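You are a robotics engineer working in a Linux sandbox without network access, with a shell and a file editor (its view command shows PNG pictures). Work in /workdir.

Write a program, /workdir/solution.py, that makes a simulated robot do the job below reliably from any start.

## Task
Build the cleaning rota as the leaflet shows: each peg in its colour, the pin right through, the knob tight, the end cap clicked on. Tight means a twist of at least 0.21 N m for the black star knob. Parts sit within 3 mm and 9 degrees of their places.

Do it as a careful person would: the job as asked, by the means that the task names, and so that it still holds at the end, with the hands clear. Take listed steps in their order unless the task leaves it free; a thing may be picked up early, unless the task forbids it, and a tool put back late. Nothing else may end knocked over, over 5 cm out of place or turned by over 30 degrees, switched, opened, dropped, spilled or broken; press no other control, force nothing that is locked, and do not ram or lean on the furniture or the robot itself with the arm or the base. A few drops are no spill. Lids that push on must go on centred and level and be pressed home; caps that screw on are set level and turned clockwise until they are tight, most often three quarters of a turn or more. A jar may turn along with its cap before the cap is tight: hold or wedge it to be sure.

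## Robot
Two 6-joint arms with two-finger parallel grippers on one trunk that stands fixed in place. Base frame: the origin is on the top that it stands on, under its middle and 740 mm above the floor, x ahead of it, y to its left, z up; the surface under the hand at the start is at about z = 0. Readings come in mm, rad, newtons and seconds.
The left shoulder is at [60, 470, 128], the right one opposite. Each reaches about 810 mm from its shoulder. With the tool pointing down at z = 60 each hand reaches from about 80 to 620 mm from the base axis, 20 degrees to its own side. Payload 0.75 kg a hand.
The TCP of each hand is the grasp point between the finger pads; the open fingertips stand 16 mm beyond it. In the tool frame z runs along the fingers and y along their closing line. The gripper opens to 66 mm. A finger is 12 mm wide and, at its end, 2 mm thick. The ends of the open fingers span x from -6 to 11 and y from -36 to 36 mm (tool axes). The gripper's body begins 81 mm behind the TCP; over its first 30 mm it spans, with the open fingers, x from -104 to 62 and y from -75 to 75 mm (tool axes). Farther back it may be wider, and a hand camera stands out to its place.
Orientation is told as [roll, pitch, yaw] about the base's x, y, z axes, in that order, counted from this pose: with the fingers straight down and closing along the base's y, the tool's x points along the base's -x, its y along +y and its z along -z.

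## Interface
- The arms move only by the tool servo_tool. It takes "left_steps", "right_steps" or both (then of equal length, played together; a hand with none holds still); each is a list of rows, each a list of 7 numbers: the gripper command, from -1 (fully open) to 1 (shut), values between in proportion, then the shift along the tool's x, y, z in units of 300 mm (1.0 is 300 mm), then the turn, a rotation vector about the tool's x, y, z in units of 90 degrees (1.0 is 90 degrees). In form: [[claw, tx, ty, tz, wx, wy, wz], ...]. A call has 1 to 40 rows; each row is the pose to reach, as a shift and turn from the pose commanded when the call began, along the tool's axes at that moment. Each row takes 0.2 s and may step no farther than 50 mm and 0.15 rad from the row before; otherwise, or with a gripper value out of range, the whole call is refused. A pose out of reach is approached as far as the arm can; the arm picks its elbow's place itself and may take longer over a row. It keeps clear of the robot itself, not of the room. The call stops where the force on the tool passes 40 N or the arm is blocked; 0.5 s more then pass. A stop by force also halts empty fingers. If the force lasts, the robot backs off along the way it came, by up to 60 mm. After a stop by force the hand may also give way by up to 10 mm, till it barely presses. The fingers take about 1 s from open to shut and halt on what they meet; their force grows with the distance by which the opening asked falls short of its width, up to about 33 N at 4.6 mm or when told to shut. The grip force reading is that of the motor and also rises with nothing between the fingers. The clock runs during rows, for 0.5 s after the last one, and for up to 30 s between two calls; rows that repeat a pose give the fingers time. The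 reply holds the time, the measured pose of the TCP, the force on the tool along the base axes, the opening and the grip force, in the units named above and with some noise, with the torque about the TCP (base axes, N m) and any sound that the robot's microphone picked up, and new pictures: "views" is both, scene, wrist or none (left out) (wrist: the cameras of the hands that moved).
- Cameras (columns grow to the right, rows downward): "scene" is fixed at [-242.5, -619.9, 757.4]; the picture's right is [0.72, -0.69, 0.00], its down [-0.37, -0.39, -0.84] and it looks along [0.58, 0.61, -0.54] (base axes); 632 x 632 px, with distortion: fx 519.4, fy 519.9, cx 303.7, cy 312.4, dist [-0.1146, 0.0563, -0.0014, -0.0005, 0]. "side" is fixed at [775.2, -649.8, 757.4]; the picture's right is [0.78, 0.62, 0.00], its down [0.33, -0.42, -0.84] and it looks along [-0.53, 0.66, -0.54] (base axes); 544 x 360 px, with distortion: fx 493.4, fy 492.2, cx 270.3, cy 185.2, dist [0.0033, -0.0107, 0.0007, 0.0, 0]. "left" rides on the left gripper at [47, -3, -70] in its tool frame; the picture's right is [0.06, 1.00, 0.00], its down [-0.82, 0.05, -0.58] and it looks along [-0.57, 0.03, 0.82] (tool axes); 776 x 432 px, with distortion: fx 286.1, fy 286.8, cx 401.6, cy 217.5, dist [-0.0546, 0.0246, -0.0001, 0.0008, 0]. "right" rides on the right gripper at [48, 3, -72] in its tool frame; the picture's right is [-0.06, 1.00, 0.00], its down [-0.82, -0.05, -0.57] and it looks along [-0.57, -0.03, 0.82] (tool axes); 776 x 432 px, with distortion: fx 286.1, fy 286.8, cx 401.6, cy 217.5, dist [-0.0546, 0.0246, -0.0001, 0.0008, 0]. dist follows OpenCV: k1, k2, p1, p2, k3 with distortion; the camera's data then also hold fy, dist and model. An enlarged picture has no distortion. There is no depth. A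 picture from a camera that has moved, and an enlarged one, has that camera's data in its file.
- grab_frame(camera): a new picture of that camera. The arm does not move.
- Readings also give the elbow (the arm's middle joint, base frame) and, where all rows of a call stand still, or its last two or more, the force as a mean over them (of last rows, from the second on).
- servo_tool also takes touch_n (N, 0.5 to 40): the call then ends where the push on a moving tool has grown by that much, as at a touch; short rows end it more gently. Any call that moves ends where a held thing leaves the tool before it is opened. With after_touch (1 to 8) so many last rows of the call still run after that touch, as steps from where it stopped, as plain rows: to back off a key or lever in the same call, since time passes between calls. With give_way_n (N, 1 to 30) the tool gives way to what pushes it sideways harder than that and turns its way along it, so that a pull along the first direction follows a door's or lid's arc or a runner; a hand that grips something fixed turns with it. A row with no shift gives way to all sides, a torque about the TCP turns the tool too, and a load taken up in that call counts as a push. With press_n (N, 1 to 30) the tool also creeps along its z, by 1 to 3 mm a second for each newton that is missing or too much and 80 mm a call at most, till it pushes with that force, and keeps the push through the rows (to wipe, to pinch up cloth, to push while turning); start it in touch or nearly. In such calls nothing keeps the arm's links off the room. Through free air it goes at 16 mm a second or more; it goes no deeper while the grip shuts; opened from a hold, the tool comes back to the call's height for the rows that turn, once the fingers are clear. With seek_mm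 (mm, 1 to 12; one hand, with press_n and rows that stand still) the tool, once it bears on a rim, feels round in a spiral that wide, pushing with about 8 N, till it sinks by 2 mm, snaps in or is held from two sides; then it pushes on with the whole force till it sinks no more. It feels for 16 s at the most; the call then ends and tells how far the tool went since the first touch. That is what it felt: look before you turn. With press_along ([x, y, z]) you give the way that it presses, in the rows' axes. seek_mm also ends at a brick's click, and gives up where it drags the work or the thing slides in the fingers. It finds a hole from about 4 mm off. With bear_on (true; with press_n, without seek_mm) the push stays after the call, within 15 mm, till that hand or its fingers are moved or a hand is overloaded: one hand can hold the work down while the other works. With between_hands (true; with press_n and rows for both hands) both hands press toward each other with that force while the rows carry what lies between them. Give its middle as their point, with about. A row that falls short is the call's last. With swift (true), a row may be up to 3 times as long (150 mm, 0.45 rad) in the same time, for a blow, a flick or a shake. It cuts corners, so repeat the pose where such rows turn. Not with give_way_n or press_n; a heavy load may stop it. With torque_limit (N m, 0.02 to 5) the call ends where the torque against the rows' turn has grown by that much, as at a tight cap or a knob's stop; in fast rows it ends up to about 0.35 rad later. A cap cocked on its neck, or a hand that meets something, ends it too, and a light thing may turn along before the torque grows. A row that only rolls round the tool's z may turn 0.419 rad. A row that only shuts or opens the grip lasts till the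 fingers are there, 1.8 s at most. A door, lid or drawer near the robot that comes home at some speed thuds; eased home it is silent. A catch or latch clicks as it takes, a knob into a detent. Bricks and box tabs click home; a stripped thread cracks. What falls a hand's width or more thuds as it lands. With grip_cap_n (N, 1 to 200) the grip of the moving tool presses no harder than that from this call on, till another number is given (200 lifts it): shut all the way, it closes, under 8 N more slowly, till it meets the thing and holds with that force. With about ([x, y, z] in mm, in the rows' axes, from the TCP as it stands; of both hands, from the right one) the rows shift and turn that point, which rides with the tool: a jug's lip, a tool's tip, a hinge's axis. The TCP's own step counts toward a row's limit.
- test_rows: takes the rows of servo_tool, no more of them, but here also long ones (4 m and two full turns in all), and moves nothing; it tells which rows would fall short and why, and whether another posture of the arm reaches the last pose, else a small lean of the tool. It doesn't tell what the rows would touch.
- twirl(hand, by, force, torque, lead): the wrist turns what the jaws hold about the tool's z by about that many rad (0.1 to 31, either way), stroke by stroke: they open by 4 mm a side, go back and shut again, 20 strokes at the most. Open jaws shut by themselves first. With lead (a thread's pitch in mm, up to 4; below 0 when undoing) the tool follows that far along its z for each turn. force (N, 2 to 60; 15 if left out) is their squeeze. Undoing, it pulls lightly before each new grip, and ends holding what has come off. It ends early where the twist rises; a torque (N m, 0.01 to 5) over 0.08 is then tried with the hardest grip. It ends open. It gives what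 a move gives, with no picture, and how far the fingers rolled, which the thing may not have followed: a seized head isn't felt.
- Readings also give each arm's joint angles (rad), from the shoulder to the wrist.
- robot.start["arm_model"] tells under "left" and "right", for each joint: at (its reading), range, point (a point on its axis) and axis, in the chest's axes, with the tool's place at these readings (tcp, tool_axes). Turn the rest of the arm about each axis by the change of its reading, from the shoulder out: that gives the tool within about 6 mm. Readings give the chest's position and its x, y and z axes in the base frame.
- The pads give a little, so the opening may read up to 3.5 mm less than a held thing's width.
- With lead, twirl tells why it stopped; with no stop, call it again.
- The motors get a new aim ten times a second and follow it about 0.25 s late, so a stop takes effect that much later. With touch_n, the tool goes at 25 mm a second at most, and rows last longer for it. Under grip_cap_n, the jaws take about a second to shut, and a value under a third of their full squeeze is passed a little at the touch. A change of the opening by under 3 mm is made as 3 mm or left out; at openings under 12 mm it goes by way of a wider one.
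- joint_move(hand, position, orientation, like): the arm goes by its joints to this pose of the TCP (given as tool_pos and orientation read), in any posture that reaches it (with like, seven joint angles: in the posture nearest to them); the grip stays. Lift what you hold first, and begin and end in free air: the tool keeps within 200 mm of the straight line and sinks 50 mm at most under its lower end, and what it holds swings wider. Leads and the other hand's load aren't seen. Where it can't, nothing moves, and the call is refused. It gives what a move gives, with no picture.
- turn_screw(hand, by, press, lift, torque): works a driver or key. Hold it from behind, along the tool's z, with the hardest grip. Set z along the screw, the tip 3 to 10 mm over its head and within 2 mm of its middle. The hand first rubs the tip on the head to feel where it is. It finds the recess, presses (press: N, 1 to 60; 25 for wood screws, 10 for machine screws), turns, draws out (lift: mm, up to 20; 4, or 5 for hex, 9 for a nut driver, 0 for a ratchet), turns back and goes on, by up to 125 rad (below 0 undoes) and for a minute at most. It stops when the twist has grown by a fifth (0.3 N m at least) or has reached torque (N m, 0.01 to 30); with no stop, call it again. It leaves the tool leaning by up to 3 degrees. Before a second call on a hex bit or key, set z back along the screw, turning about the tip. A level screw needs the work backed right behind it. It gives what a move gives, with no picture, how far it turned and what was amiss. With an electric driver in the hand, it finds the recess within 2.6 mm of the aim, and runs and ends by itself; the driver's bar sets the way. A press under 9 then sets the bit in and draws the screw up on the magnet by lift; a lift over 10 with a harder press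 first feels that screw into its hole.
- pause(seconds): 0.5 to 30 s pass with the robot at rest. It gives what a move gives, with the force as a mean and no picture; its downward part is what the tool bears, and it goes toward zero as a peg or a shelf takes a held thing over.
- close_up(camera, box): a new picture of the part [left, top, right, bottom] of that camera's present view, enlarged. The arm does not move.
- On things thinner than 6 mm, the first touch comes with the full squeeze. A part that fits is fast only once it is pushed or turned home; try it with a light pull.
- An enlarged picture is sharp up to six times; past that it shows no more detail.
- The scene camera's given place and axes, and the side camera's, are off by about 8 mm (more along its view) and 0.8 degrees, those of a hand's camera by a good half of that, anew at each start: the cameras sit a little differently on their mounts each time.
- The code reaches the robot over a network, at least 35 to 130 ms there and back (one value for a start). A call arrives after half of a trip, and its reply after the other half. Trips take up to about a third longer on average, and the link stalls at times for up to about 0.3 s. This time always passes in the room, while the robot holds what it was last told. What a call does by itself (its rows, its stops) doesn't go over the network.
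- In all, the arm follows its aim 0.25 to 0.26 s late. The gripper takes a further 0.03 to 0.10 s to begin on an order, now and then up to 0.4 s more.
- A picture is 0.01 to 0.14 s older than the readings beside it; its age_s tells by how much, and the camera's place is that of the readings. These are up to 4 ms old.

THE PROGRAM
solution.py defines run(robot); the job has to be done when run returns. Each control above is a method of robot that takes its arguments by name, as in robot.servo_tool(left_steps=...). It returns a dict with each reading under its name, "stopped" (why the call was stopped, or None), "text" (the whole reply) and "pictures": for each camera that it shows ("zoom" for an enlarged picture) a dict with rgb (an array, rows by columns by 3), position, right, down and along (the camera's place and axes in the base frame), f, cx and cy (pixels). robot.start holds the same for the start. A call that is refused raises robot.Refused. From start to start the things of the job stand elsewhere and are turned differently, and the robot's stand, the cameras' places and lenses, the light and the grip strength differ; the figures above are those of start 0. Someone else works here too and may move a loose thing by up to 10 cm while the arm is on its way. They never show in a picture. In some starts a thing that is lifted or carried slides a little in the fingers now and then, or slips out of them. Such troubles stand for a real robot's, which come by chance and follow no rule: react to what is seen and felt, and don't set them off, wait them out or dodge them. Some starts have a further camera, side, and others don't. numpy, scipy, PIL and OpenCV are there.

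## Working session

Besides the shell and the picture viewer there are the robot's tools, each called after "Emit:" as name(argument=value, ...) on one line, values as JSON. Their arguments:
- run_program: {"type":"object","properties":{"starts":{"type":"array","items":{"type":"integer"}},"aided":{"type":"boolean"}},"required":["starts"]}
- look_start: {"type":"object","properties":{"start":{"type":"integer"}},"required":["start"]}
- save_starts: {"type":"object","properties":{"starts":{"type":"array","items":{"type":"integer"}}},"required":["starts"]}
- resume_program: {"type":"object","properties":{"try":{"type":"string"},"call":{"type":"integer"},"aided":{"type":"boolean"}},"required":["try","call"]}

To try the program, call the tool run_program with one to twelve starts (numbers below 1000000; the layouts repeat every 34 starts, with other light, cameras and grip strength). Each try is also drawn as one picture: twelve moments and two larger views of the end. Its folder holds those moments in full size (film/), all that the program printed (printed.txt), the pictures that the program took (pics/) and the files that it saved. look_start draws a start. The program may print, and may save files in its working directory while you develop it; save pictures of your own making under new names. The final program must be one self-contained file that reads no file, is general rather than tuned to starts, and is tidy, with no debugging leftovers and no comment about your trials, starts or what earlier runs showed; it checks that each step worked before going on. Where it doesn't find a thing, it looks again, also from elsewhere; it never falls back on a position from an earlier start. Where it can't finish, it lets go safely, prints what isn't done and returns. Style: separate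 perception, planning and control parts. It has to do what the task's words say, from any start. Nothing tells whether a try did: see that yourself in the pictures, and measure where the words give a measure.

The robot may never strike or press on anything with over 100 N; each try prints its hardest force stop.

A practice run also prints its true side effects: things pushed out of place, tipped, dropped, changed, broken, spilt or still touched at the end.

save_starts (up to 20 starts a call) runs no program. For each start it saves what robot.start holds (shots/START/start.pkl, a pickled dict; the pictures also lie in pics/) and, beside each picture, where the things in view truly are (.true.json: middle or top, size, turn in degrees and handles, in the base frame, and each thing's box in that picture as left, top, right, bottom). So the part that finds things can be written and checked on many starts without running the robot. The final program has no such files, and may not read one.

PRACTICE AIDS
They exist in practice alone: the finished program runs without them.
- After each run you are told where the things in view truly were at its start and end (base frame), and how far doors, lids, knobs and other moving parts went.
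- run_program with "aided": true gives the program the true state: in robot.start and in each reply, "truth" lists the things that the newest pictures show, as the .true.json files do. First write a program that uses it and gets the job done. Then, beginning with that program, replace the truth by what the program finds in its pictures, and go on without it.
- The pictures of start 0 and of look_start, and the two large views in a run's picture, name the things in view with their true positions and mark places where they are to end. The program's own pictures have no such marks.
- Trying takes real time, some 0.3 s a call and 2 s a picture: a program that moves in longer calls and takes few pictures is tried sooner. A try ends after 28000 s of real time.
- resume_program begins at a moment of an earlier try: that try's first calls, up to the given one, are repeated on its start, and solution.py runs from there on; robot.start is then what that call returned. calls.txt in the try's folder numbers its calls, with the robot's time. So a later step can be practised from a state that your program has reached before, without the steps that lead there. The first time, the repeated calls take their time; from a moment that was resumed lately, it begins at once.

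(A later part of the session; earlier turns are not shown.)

View /tmp/a.png

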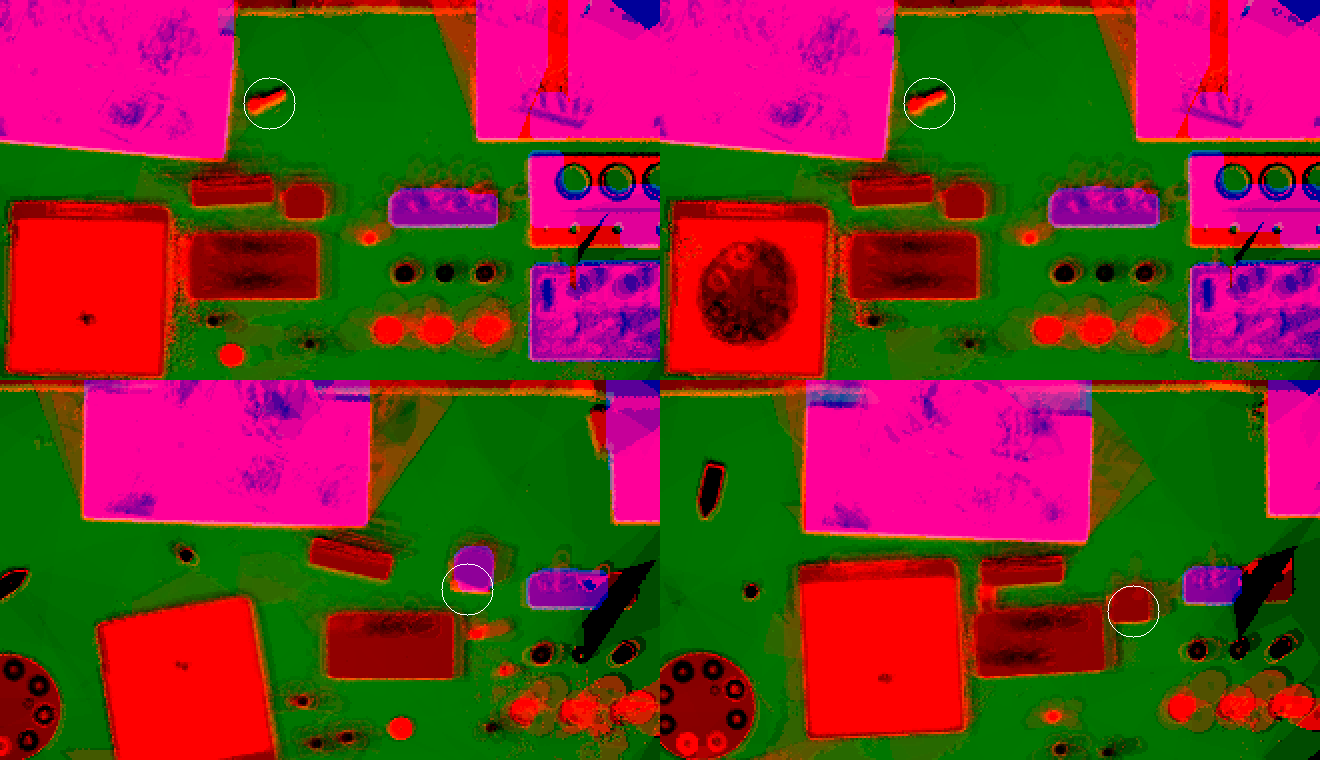

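```bash
cd /workdir; wc -l src/*; cat src/00_head.py src/10_geometry.py src/20_parts.py src/25_kit.py
```

```text
    19 src/00_head.py
   156 src/10_geometry.py
   173 src/20_parts.py
    72 src/25_kit.py
   176 src/30_views.py
    59 src/35_colour.py
   112 src/40_fit.py
    85 src/45_votes.py
   275 src/50_scene.py
   236 src/60_plan.py
   176 src/70_arm.py
   379 src/80_build.py
  1918 total
"""Builds the cleaning rota as its leaflet shows."""

import contextlib
import copy  # DEV
import dataclasses
import functools
import itertools

import cv2
import numpy as np
from scipy import ndimage
from scipy.spatial import ConvexHull, cKDTree
from scipy.spatial.transform import Rotation


class Setback(Exception):
    """A step did not go as it should."""


# ======================================================================================
# Geometry and kinematics (lengths in mm, angles in rad, poses as 4 x 4 matrices)
# ======================================================================================

UP = np.array([0.0, 0.0, 1.0])
TOOL_DOWN = np.diag([-1.0, 1.0, -1.0])


def unit(v):
    v = np.asarray(v, float)
    return v / np.maximum(length(v)[..., None], 1e-12)


def length(v):
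    return np.sqrt(np.einsum("...i,...i", v, v))


def wrap(angle):
    return (angle + np.pi) % (2 * np.pi) - np.pi


def heading(v):
    return np.arctan2(v[..., 1], v[..., 0])


def rot(axis, angle):
    """Rotation matrices about a coordinate axis (0, 1 or 2)."""
    angle = np.asarray(angle, float)
    i, j = (axis + 1) % 3, (axis + 2) % 3
    m = np.zeros(angle.shape + (3, 3))
    m[..., axis, axis] = 1
    m[..., i, i] = m[..., j, j] = np.cos(angle)
    m[..., j, i] = np.sin(angle)
    m[..., i, j] = -m[..., j, i]
    return m


def rot_of(vector):
    return cv2.Rodrigues(np.asarray(vector, float))[0]


def vector_of(rotation):
    return Rotation.from_matrix(rotation).as_rotvec()


def angle_of(cosine):
    return np.arccos(np.clip(cosine, -1, 1))


def pose(position=(0, 0, 0), rotation=np.eye(3)):
    position, rotation = np.asarray(position, float), np.asarray(rotation, float)
    m = np.zeros(np.broadcast_shapes(position.shape[:-1], rotation.shape[:-2]) + (4, 4))
    m[..., :3, :3], m[..., :3, 3], m[..., 3, 3] = rotation, position, 1
    return m


def inverse(p):
    back = np.swapaxes(p[..., :3, :3], -1, -2)
    return pose(-(back @ p[..., :3, 3:])[..., 0], back)


def trued(p):
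    """The pose without the rounding errors that pile up in products."""
    return pose(p[:3, 3], rot_of(vector_of(p[:3, :3])))


def apply(p, points):
    return np.asarray(points, float) @ p[:3, :3].T + p[:3, 3]


def shifted(p, shift):
    return pose(p[..., :3, 3] + shift, p[..., :3, :3])


def turned(p, rotation, about):
    """Pose p after a rotation about a point, both given in p's parent frame."""
    return pose(about - rotation @ about, rotation) @ p


class Chain:
    """Closed-form kinematics of one arm: waist, shoulder, elbow and a spherical wrist."""

    JOINTS = [0, 1, 3, 4, 5, 6]

    def __init__(self, model, chest):
        at, limits, point, axis = (np.array(model[key])[self.JOINTS]
                                   for key in ("at", "range", "point", "axis"))
        upper, fore, hand = point[2] - point[1], point[4] - point[2], model["tcp"] - point[4]
        self.sign = np.sign([axis[0, 2], 1, 1, axis[3] @ fore, 1, axis[5] @ hand])
        self.low, self.high = np.sort(limits * self.sign[:, None]).T
        self.shoulder = point[1] + np.round(chest)
        self.upper, self.fore, self.hand = length(upper), length(fore), length(hand)
        self.bend = np.arctan2(upper @ np.cross(axis[1], UP), upper[2]) - at[1]

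    def skeleton(self, q):
        """Elbow, wrist, the six joint axes and the tool's pose."""
        q = np.moveaxis(np.asarray(q, float), -1, 0)
        waist = rot(2, q[0])
        elbow = self.shoulder + self.upper * (waist @ rot(1, q[1] + self.bend))[..., 2]
        fore = waist @ rot(1, q[1] + q[2] - np.pi / 2) @ rot(0, q[3])
        wrist = elbow + self.fore * fore[..., 0]
        tool = fore @ rot(1, q[4] + np.pi / 2) @ rot(2, q[5])
        axes = np.stack([waist[..., 2], waist[..., 1], waist[..., 1],
                         fore[..., 0], fore[..., 1], tool[..., 2]], -2)
        return elbow, wrist, axes, pose(wrist + self.hand * tool[..., 2], tool)

    def forward(self, q):
        return self.skeleton(q)[3]

    def stretch(self, q):
        """The distance from shoulder to wrist, as a share of the greatest."""
        return abs(self.upper + self.fore * np.exp(1j * (q[..., 2] - self.bend))) / (self.upper + self.fore)

    def jacobian(self, q, point=(0, 0, 0)):
        """Shift of a point of the tool (rows 0-2) and turn of the tool (rows 3-5) per joint."""
        elbow, wrist, axes, tool = self.skeleton(q)
        pivots = np.array([self.shoulder, self.shoulder, elbow, wrist, wrist, wrist])
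        return np.vstack([np.cross(axes, apply(tool, point) - pivots).T, axes.T])

    def load(self, q):
        """Rough torque of the arm's own weight about each joint, in N m."""
        elbow, wrist, axes, tool = self.skeleton(q)
        hand = wrist + 100 * tool[..., :3, 2] - 15 * tool[..., :3, 0]
        at_wrist = 0.96 * (hand - wrist)
        at_elbow = at_wrist + 1.42 * (wrist - elbow)
        at_shoulder = at_elbow + 2.25 * (elbow - self.shoulder)
        moments = np.stack([at_shoulder] * 2 + [at_elbow] + [at_wrist] * 3, -2)
        return 9.81e-3 * (np.cross(moments, -UP) * axes).sum(-1)

    def solve(self, tool):
        """Joint angles with the elbow up and the wrist bent forward; NaN where out of reach."""
        reach = tool[..., :3, 3] - self.hand * tool[..., :3, 2] - self.shoulder
        far = length(reach)
        with np.errstate(invalid="ignore"):
            lift = np.arccos((self.upper ** 2 + far ** 2 - self.fore ** 2) / (2 * self.upper * far))
            drop = np.arccos((self.fore ** 2 + far ** 2 - self.upper ** 2) / (2 * self.fore * far))
        waist, slope = heading(reach), np.arccos(reach[..., 2] / far)
        fore = rot(2, waist) @ rot(1, slope + drop - np.pi / 2)
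        m = np.swapaxes(fore, -1, -2) @ tool[..., :3, :3]
        shoulder = slope - lift - self.bend
        return np.stack([waist, shoulder, slope + drop - shoulder,
                         np.arctan2(m[..., 1, 2], -m[..., 2, 2]),
                         angle_of(m[..., 0, 2]),
                         np.arctan2(m[..., 0, 1], -m[..., 0, 0])], -1)

    def read(self, angles, position, orientation):
        """Joint angles, sharpened with the tool's pose, which is reported more finely."""
        q = np.array(angles)[self.JOINTS] * self.sign
        tool = self.forward(q)
        rotation = Rotation.from_euler("xyz", orientation).as_matrix() @ TOOL_DOWN
        miss = np.r_[position - tool[:3, 3], vector_of(rotation @ tool[:3, :3].T), np.zeros(6)]
        noise = np.repeat([0.12, 7e-4, 6e-4, 6e-4], 3)
        rows = np.vstack([self.jacobian(q), np.eye(6)]) / noise[:, None]
        return q + np.linalg.lstsq(rows, miss / noise, rcond=None)[0]



# ======================================================================================
# The kit: shapes in their built attitude, with the origin at the foot of the axis
# ======================================================================================

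class Solid:
    """A convex piece of a shape. Only painted pieces are looked for in pictures."""

    def __init__(self, corners, paint=None):
        self.hull, self.paint = ConvexHull(corners), paint
        self.corners = self.hull.points[self.hull.vertices]
        self.planes = np.unique(self.hull.equations.round(5), axis=0).T.astype(np.float32)

    def beyond(self, points):
        return points @ self.planes[:3] + self.planes[3]

    def hides(self, eye, points, margin):
        """Whether the piece, grown by the margin, lies between the eye and each point."""
        here, there = self.beyond(points) - margin, self.beyond(eye) - margin
        crossing = here / (here - there + 1e-9)
        return (np.where(here >= there, crossing, 0).max(1, initial=0)
                < np.where(here < there, crossing, 1).min(1, initial=1))

    def skin(self, spacing):
        """Points all over the surface."""
        points = []
        for face in self.hull.points[self.hull.simplices]:
            a, b, c = np.roll(face, 1 - length(face - np.roll(face, -1, 0)).argmin(), 0)
            side = np.linspace(b, c, int(2 * length(c - b) / spacing) + 2)
            points.append(np.linspace(side, a, int(2 * length(side - a).max() / spacing) + 2).reshape(-1, 3))
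        points = np.vstack([self.corners] + points)
        return points[np.unique(points // spacing, axis=0, return_index=True)[1]]


class Shape:
    """Convex pieces, and marks on them: anticlockwise loops, each with the paint inside it."""

    def __init__(self, solids, marks=(), spacing=3.0):
        self.solids, self.marks, self.spacing = solids, list(marks), spacing
        self.corners = np.vstack([solid.corners for solid in solids])
        self.middle = (self.corners.min(0) + self.corners.max(0)) / 2
        self.radius = length(self.corners - self.middle).max()
        self.height = self.corners[:, 2].max()

    def skin(self):
        return np.vstack([solid.skin(self.spacing) for solid in self.solids])

    def rims(self, place, project, spacing):
        """Points, directions and paints along the marks and round the painted pieces as seen."""
        loops = [(apply(place, loop), paint) for loop, paint in self.marks]
        for solid in self.solids:
            if solid.paint:
                corners = apply(place, solid.corners)
                rim = cv2.convexHull(project(corners).astype(np.float32), None, True, False)
                loops.append((corners[rim[:, 0]], solid.paint))
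        found = []
        for loop, paint in loops:
            sides = np.diff(loop, axis=0, append=loop[:1])
            run = np.r_[0, np.cumsum(length(sides))]
            count = int(min(max(run[-1] / spacing, 8), 120))
            share, side = np.modf(np.interp((np.arange(count) + 0.5) / count * run[-1], run, range(len(run))))
            side = side.astype(int)
            found.append((loop[side] + share[:, None] * sides[side], sides[side], [PAINTS.index(paint)] * count))
        return map(np.concatenate, zip(*found))

    def resting(self, tilt):
        """The pose in which the shape rests on level ground, tilted by so many degrees."""
        rotation = rot(0, np.radians(tilt))
        return pose(-(rotation @ self.middle) * [1, 1, 0] - (self.corners @ rotation[2]).min() * UP, rotation)

    def hides(self, place, eye, points, margin):
        """Whether the shape, at this place, lies between the eye and each point."""
        middle = apply(place, self.middle) - eye
        hidden = middle @ middle - (unit(points - eye) @ middle) ** 2 < (self.radius + 2) ** 2
        if hidden.any():
            eye, points = ((spot - place[:3, 3]) @ place[:3, :3] for spot in (eye, points[hidden]))
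            hidden[hidden] = np.any([solid.hides(eye, points, margin) for solid in self.solids], 0)
        return hidden


class Thing:
    def __init__(self, shape, place=np.eye(4)):
        self.shape, self.place = shape, place

    @property
    def middle(self):
        return apply(self.place, self.shape.middle)


def clearance(things, points, limit=60.0):
    """How far each point stays from the nearest of the things, up to a limit; negative inside."""
    flat = points.reshape(-1, 3)
    gaps, low, high = np.full(len(flat), limit), flat.min(0, initial=1e9), flat.max(0, initial=-1e9)
    for thing in things:
        corners = apply(thing.place, thing.shape.corners)
        first, last = corners.min(0) - limit, corners.max(0) + limit
        if (first < high).all() and (last > low).all():
            near = np.flatnonzero(flat[:, 2] < last[2])
            for axis in (1, 0):
                near = near[abs(flat[near, axis] - (first + last)[axis] / 2) < (last - first)[axis] / 2]
            local = apply(inverse(thing.place), flat[near]).astype(np.float32)
            gaps[near] = np.min([gaps[near]] + [solid.beyond(local).max(1) for solid in thing.shape.solids], 0)
    return gaps.reshape(points.shape[:-1])


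def circle(radius, z, at=(0, 0)):
    angles = np.linspace(0, 2 * np.pi, 8 * int(2.5 + radius / 8), endpoint=False)
    return rot(2, angles) @ [radius, 0, 0] + [at[0], at[1], z]


def oblong(x0, x1, y0, y1, z):
    return np.array([[x0, y0, z], [x1, y0, z], [x1, y1, z], [x0, y1, z]], float)


def lathed(profile, paint=None, at=(0, 0)):
    return Solid(np.vstack([circle(radius, z, at) for radius, z in profile]), paint)


def prism(foot, height, paint=None):
    return Solid(np.vstack([foot, foot + height * UP]), paint)


COLOURS = ["red", "orange", "yellow", "green", "blue", "purple", "black", "white"]
BOARD_TOP, DISC_TOP, POST_TOP, RACK_TOP, BLOCK_TOP = 18.0, 12.0, 110.0, 22.0, 30.0
LOCK = np.array([0.0, -33.0, 0.0])
SLOT = np.array([0.0, 123.0, BOARD_TOP])
SLOT_DEPTH = 10.0
RINGS = rot(2, np.radians(67.5 - 45 * np.arange(8))) @ [58.0, 0.0, 0.0]
RACK_HOLES = np.array([(x, y, 6.0) for x in (-69, -23, 23, 69) for y in (-24, 24)])
ARROW = np.array([[11, 13, 0], [-11, 13, 0], [-11, -40, 0], [0, -62, 0], [11, -40, 0]], float)

BOARD = Shape(
    [prism(oblong(-115, 115, -115, 135, 0), BOARD_TOP), lathed([(4, 18), (4, 108), (3, POST_TOP)]),
     lathed([(8.5, 18), (8.5, 25)], "red", LOCK), prism(oblong(-55, 55, -7.2, 7.2, 0) + SLOT, SLOT_DEPTH)],
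    [(oblong(-110, 110, -110, 110, BOARD_TOP), "cream")]
    + [(oblong(75, 106, -0.6, 0.6, BOARD_TOP) @ turn, "ink") for turn in rot(2, np.arange(8) * np.pi / 4)])
DISC = Shape(
    [lathed([(78, 0), (78, DISC_TOP)], "wood"), lathed([(15, DISC_TOP), (15, 28)])],
    [(circle(16, DISC_TOP, at), paint) for at, paint in zip(RINGS, COLOURS)]
    + [(circle(8, DISC_TOP, LOCK), "red"), (circle(4.8, 28), "ink")])
SPACER = Shape([lathed([(16, 0), (16, 8)])], [(circle(16, 8), "white"), (circle(16, 0), None), (circle(5.65, 8), None)])
POINTER = Shape([prism(ARROW, 8, "red")], [(circle(4.9, 8), None), (circle(4.9, 8, LOCK), None)])
PIN = Shape([lathed([(3.2, 0), (4, 1), (4, 43)], "steel"), lathed([(7.85, 57), (5.9, 59)], "steel"),
             lathed([(7.85, 43), (7.85, 57)], "steel")], [(circle(5.9, 59), None)])
COLLAR = Shape([lathed([(9.5, 0), (9.5, 20)], "black")], [(circle(5.65, 20), None)])
KNOB = Shape([lathed([(9, 0), (9, 5.5)]), lathed([(14.6, 5.5), (14.6, 15)], "black")], [(circle(4.2, 15), "ink")])
CAP = Shape([lathed([(8, 0), (8, 11.4), (5.6, 15.3)], "blue")], [(circle(4.2, 0)[::-1], "ink")])
PLATE = Shape([Solid(np.vstack([oblong(-50 + cut, 50 - cut, -3 + cut, 3 - cut, z)
                                for cut, z in ((0.7, 0), (0, 0.7), (0, 44.3), (0.7, 45))]), "teal")])
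PEGS = {paint: Shape([lathed([(4.5, 0), (5.5, 1), (5.5, 16)], "wood"),
                      lathed([(10.5, 16), (10.5, 37), (9, 39)], paint)], [(circle(9, 39), None)])
        for paint in COLOURS}
PEG_HOLE = Shape([lathed([(6.5, 4), (6.5, 16)])], [(circle(6.5, 16), None)])
RACK = Shape([prism(oblong(-90, 90, -45, 45, 0), RACK_TOP, "wood")])
STAND = Shape([prism(oblong(-58, 58, -18, 18, 0), 8, "wood"), prism(oblong(-58, 58, -7.5, 7.5, 8), 10)])
STAND_WITH_PLATE = Shape(STAND.solids + [prism(oblong(-50, 50, -3, 3, 8), 45, "teal")])
BLOCK = Shape([prism(oblong(-20, 20, -20, 20, 0), BLOCK_TOP, "wood")], [(circle(4.6, BLOCK_TOP), "ink")])

# Sections of a finger, in tool axes: z, lowest and highest x, inner and outer y past half the opening.
FINGER = np.array([[16, -3, 7, 0.5, 2.5], [0, -8, 11.5, 0.5, 8], [-25, -18, 17.5, 2.5, 19],
                   [-36, -23, 20, 3.5, 25], [-45, -28, 28, 4, 29], [-58, -28, 28, 5, 29],
                   [-74, -21, 20, 5, 29]])

PAD = np.array([2.0, 0.0, 11.0])            # between the pads, where small things are held
FINGER_TIP = np.array([2.0, 0.0, 16.0])     # between the middles of the fingers' ends
FINGER_END = np.array([0.0, 0.0, 16.0])     # on the axis of the last joint, level with the fingers' ends


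def finger_pieces(opening):
    sections = np.array([[[(x, side * (y + opening / 2), z) for x in (x0, x1) for y in (y0, y1)]
                          for z, x0, x1, y0, y1 in FINGER] for side in (-1, 1)])
    return np.concatenate([sections[:, 1:], sections[:, :-1]], 2).reshape(-1, 8, 3)


SEATS = {"rack": RACK_HOLES, "stand": [8 * UP], "block": [5.5 * UP]}
TIGHT = 0.21            # N m
THREAD = 0.2            # mm that the knob sinks per rad
LOBE = np.pi / 4        # from one grip on the star knob to the next


@dataclasses.dataclass(eq=False)
class Part(Thing):
    name: str
    shape: Shape
    tilts: tuple = (0,)                 # attitudes that it may be found in, in degrees from upright
    holder: str = None                  # the holder that is made for it
    goal: tuple = (0, 0, 0)             # its built place, on the board
    entry: float = 0.0                  # how far above that place it begins to engage
    drop: float = 0.0                   # how far above that place it is let go
    guides: tuple = ("board",)          # what takes it, and what else it passes through
    width: float = 0.0                  # between the fingers
    hold: tuple = (0, 0, 0)             # the lowest point that the fingertips reach
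    lead: float = 0.0                   # how far from there, toward the hand's camera, it is taken
    pitch: int = 30                     # by how many degrees the fingers may point off its axis
    yaws: tuple = ()                    # the closing directions that suit it, unless it is round
    play: tuple = (0.7, 0.7, 1.5, 1.5, 1.5, 1.5)    # how it may shift and turn (degrees) once it is built
    match: float = 0.25                 # the least score of a fit that shows it in its built place
    place: np.ndarray = None
    handled: bool = False               # it has been picked up
    built: bool = False                 # it sits on the board
    done: bool = False                  # and is fastened, if it has to be
    setbacks: int = 0
    refuted: tuple = ()                 # spots where a closer look did not show it

    @property
    def postures(self):
        return [self.shape.resting(tilt) for tilt in self.tilts]

    @property
    def is_peg(self):
        return self.holder == "rack"

    @property
    def host(self):
        return self.guides[0]

    @property
    def captive(self):
        """Whether it goes in too deep to be jolted out again."""
        return self.entry > 20

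    def doubts(self, spot):
        return sum(length(spot - refuted) < 12 for refuted in self.refuted)


def make_parts():
    """The parts in the leaflet's order."""
    pegs = [Part(paint + " peg", PEGS[paint], (0, 90, 180), "rack", ring + 22 * UP, entry=16, drop=1.4,
                 guides=("disc",), width=21, hold=21 * UP, pitch=180) for paint, ring in zip(COLOURS, RINGS)]
    return [
        Part("spacer", SPACER, goal=18 * UP, entry=92, drop=14, width=32, hold=1.2 * UP, match=0.15),
        Part("disc", DISC, goal=26 * UP, entry=84, drop=1, width=29, hold=14 * UP, pitch=15,
             yaws=tuple(np.arange(22.5, 360, 45)), play=(0.8, 0.8, 0.7, 0.2, 0.2, 2.5), match=0.4),
        Part("pointer", POINTER, goal=54 * UP, entry=56, drop=0.3, width=22, hold=(0, -16, 1.2), yaws=(90, -90),
             play=(0.6, 0.6, 1, 3.5, 1.5, 3.5)),
        Part("pin", PIN, (84.5, 180, 38, 60), "block", LOCK + 19 * UP, entry=43, drop=6,
             guides=("board", "disc", "pointer"), width=16, hold=44.5 * UP, pitch=137),
        *pegs,
        Part("collar", COLLAR, (0, 90), goal=62 * UP, entry=48, drop=4, width=19, hold=4 * UP, pitch=137),
        Part("knob", KNOB, (0, 90), goal=82 * UP, entry=28, drop=8, width=29, hold=2.5 * UP, pitch=60,
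             play=(0.5, 0.5, 3, 1, 1, 0)),
        Part("cap", CAP, (0, 90, 180), goal=101.5 * UP, entry=8.5, drop=1.5, width=16, hold=2 * UP, pitch=143),
        Part("plate", PLATE, (0, 90), "stand", SLOT, entry=SLOT_DEPTH, drop=1,
             width=6, hold=27 * UP, lead=14, pitch=45, yaws=(0, 180))]
```

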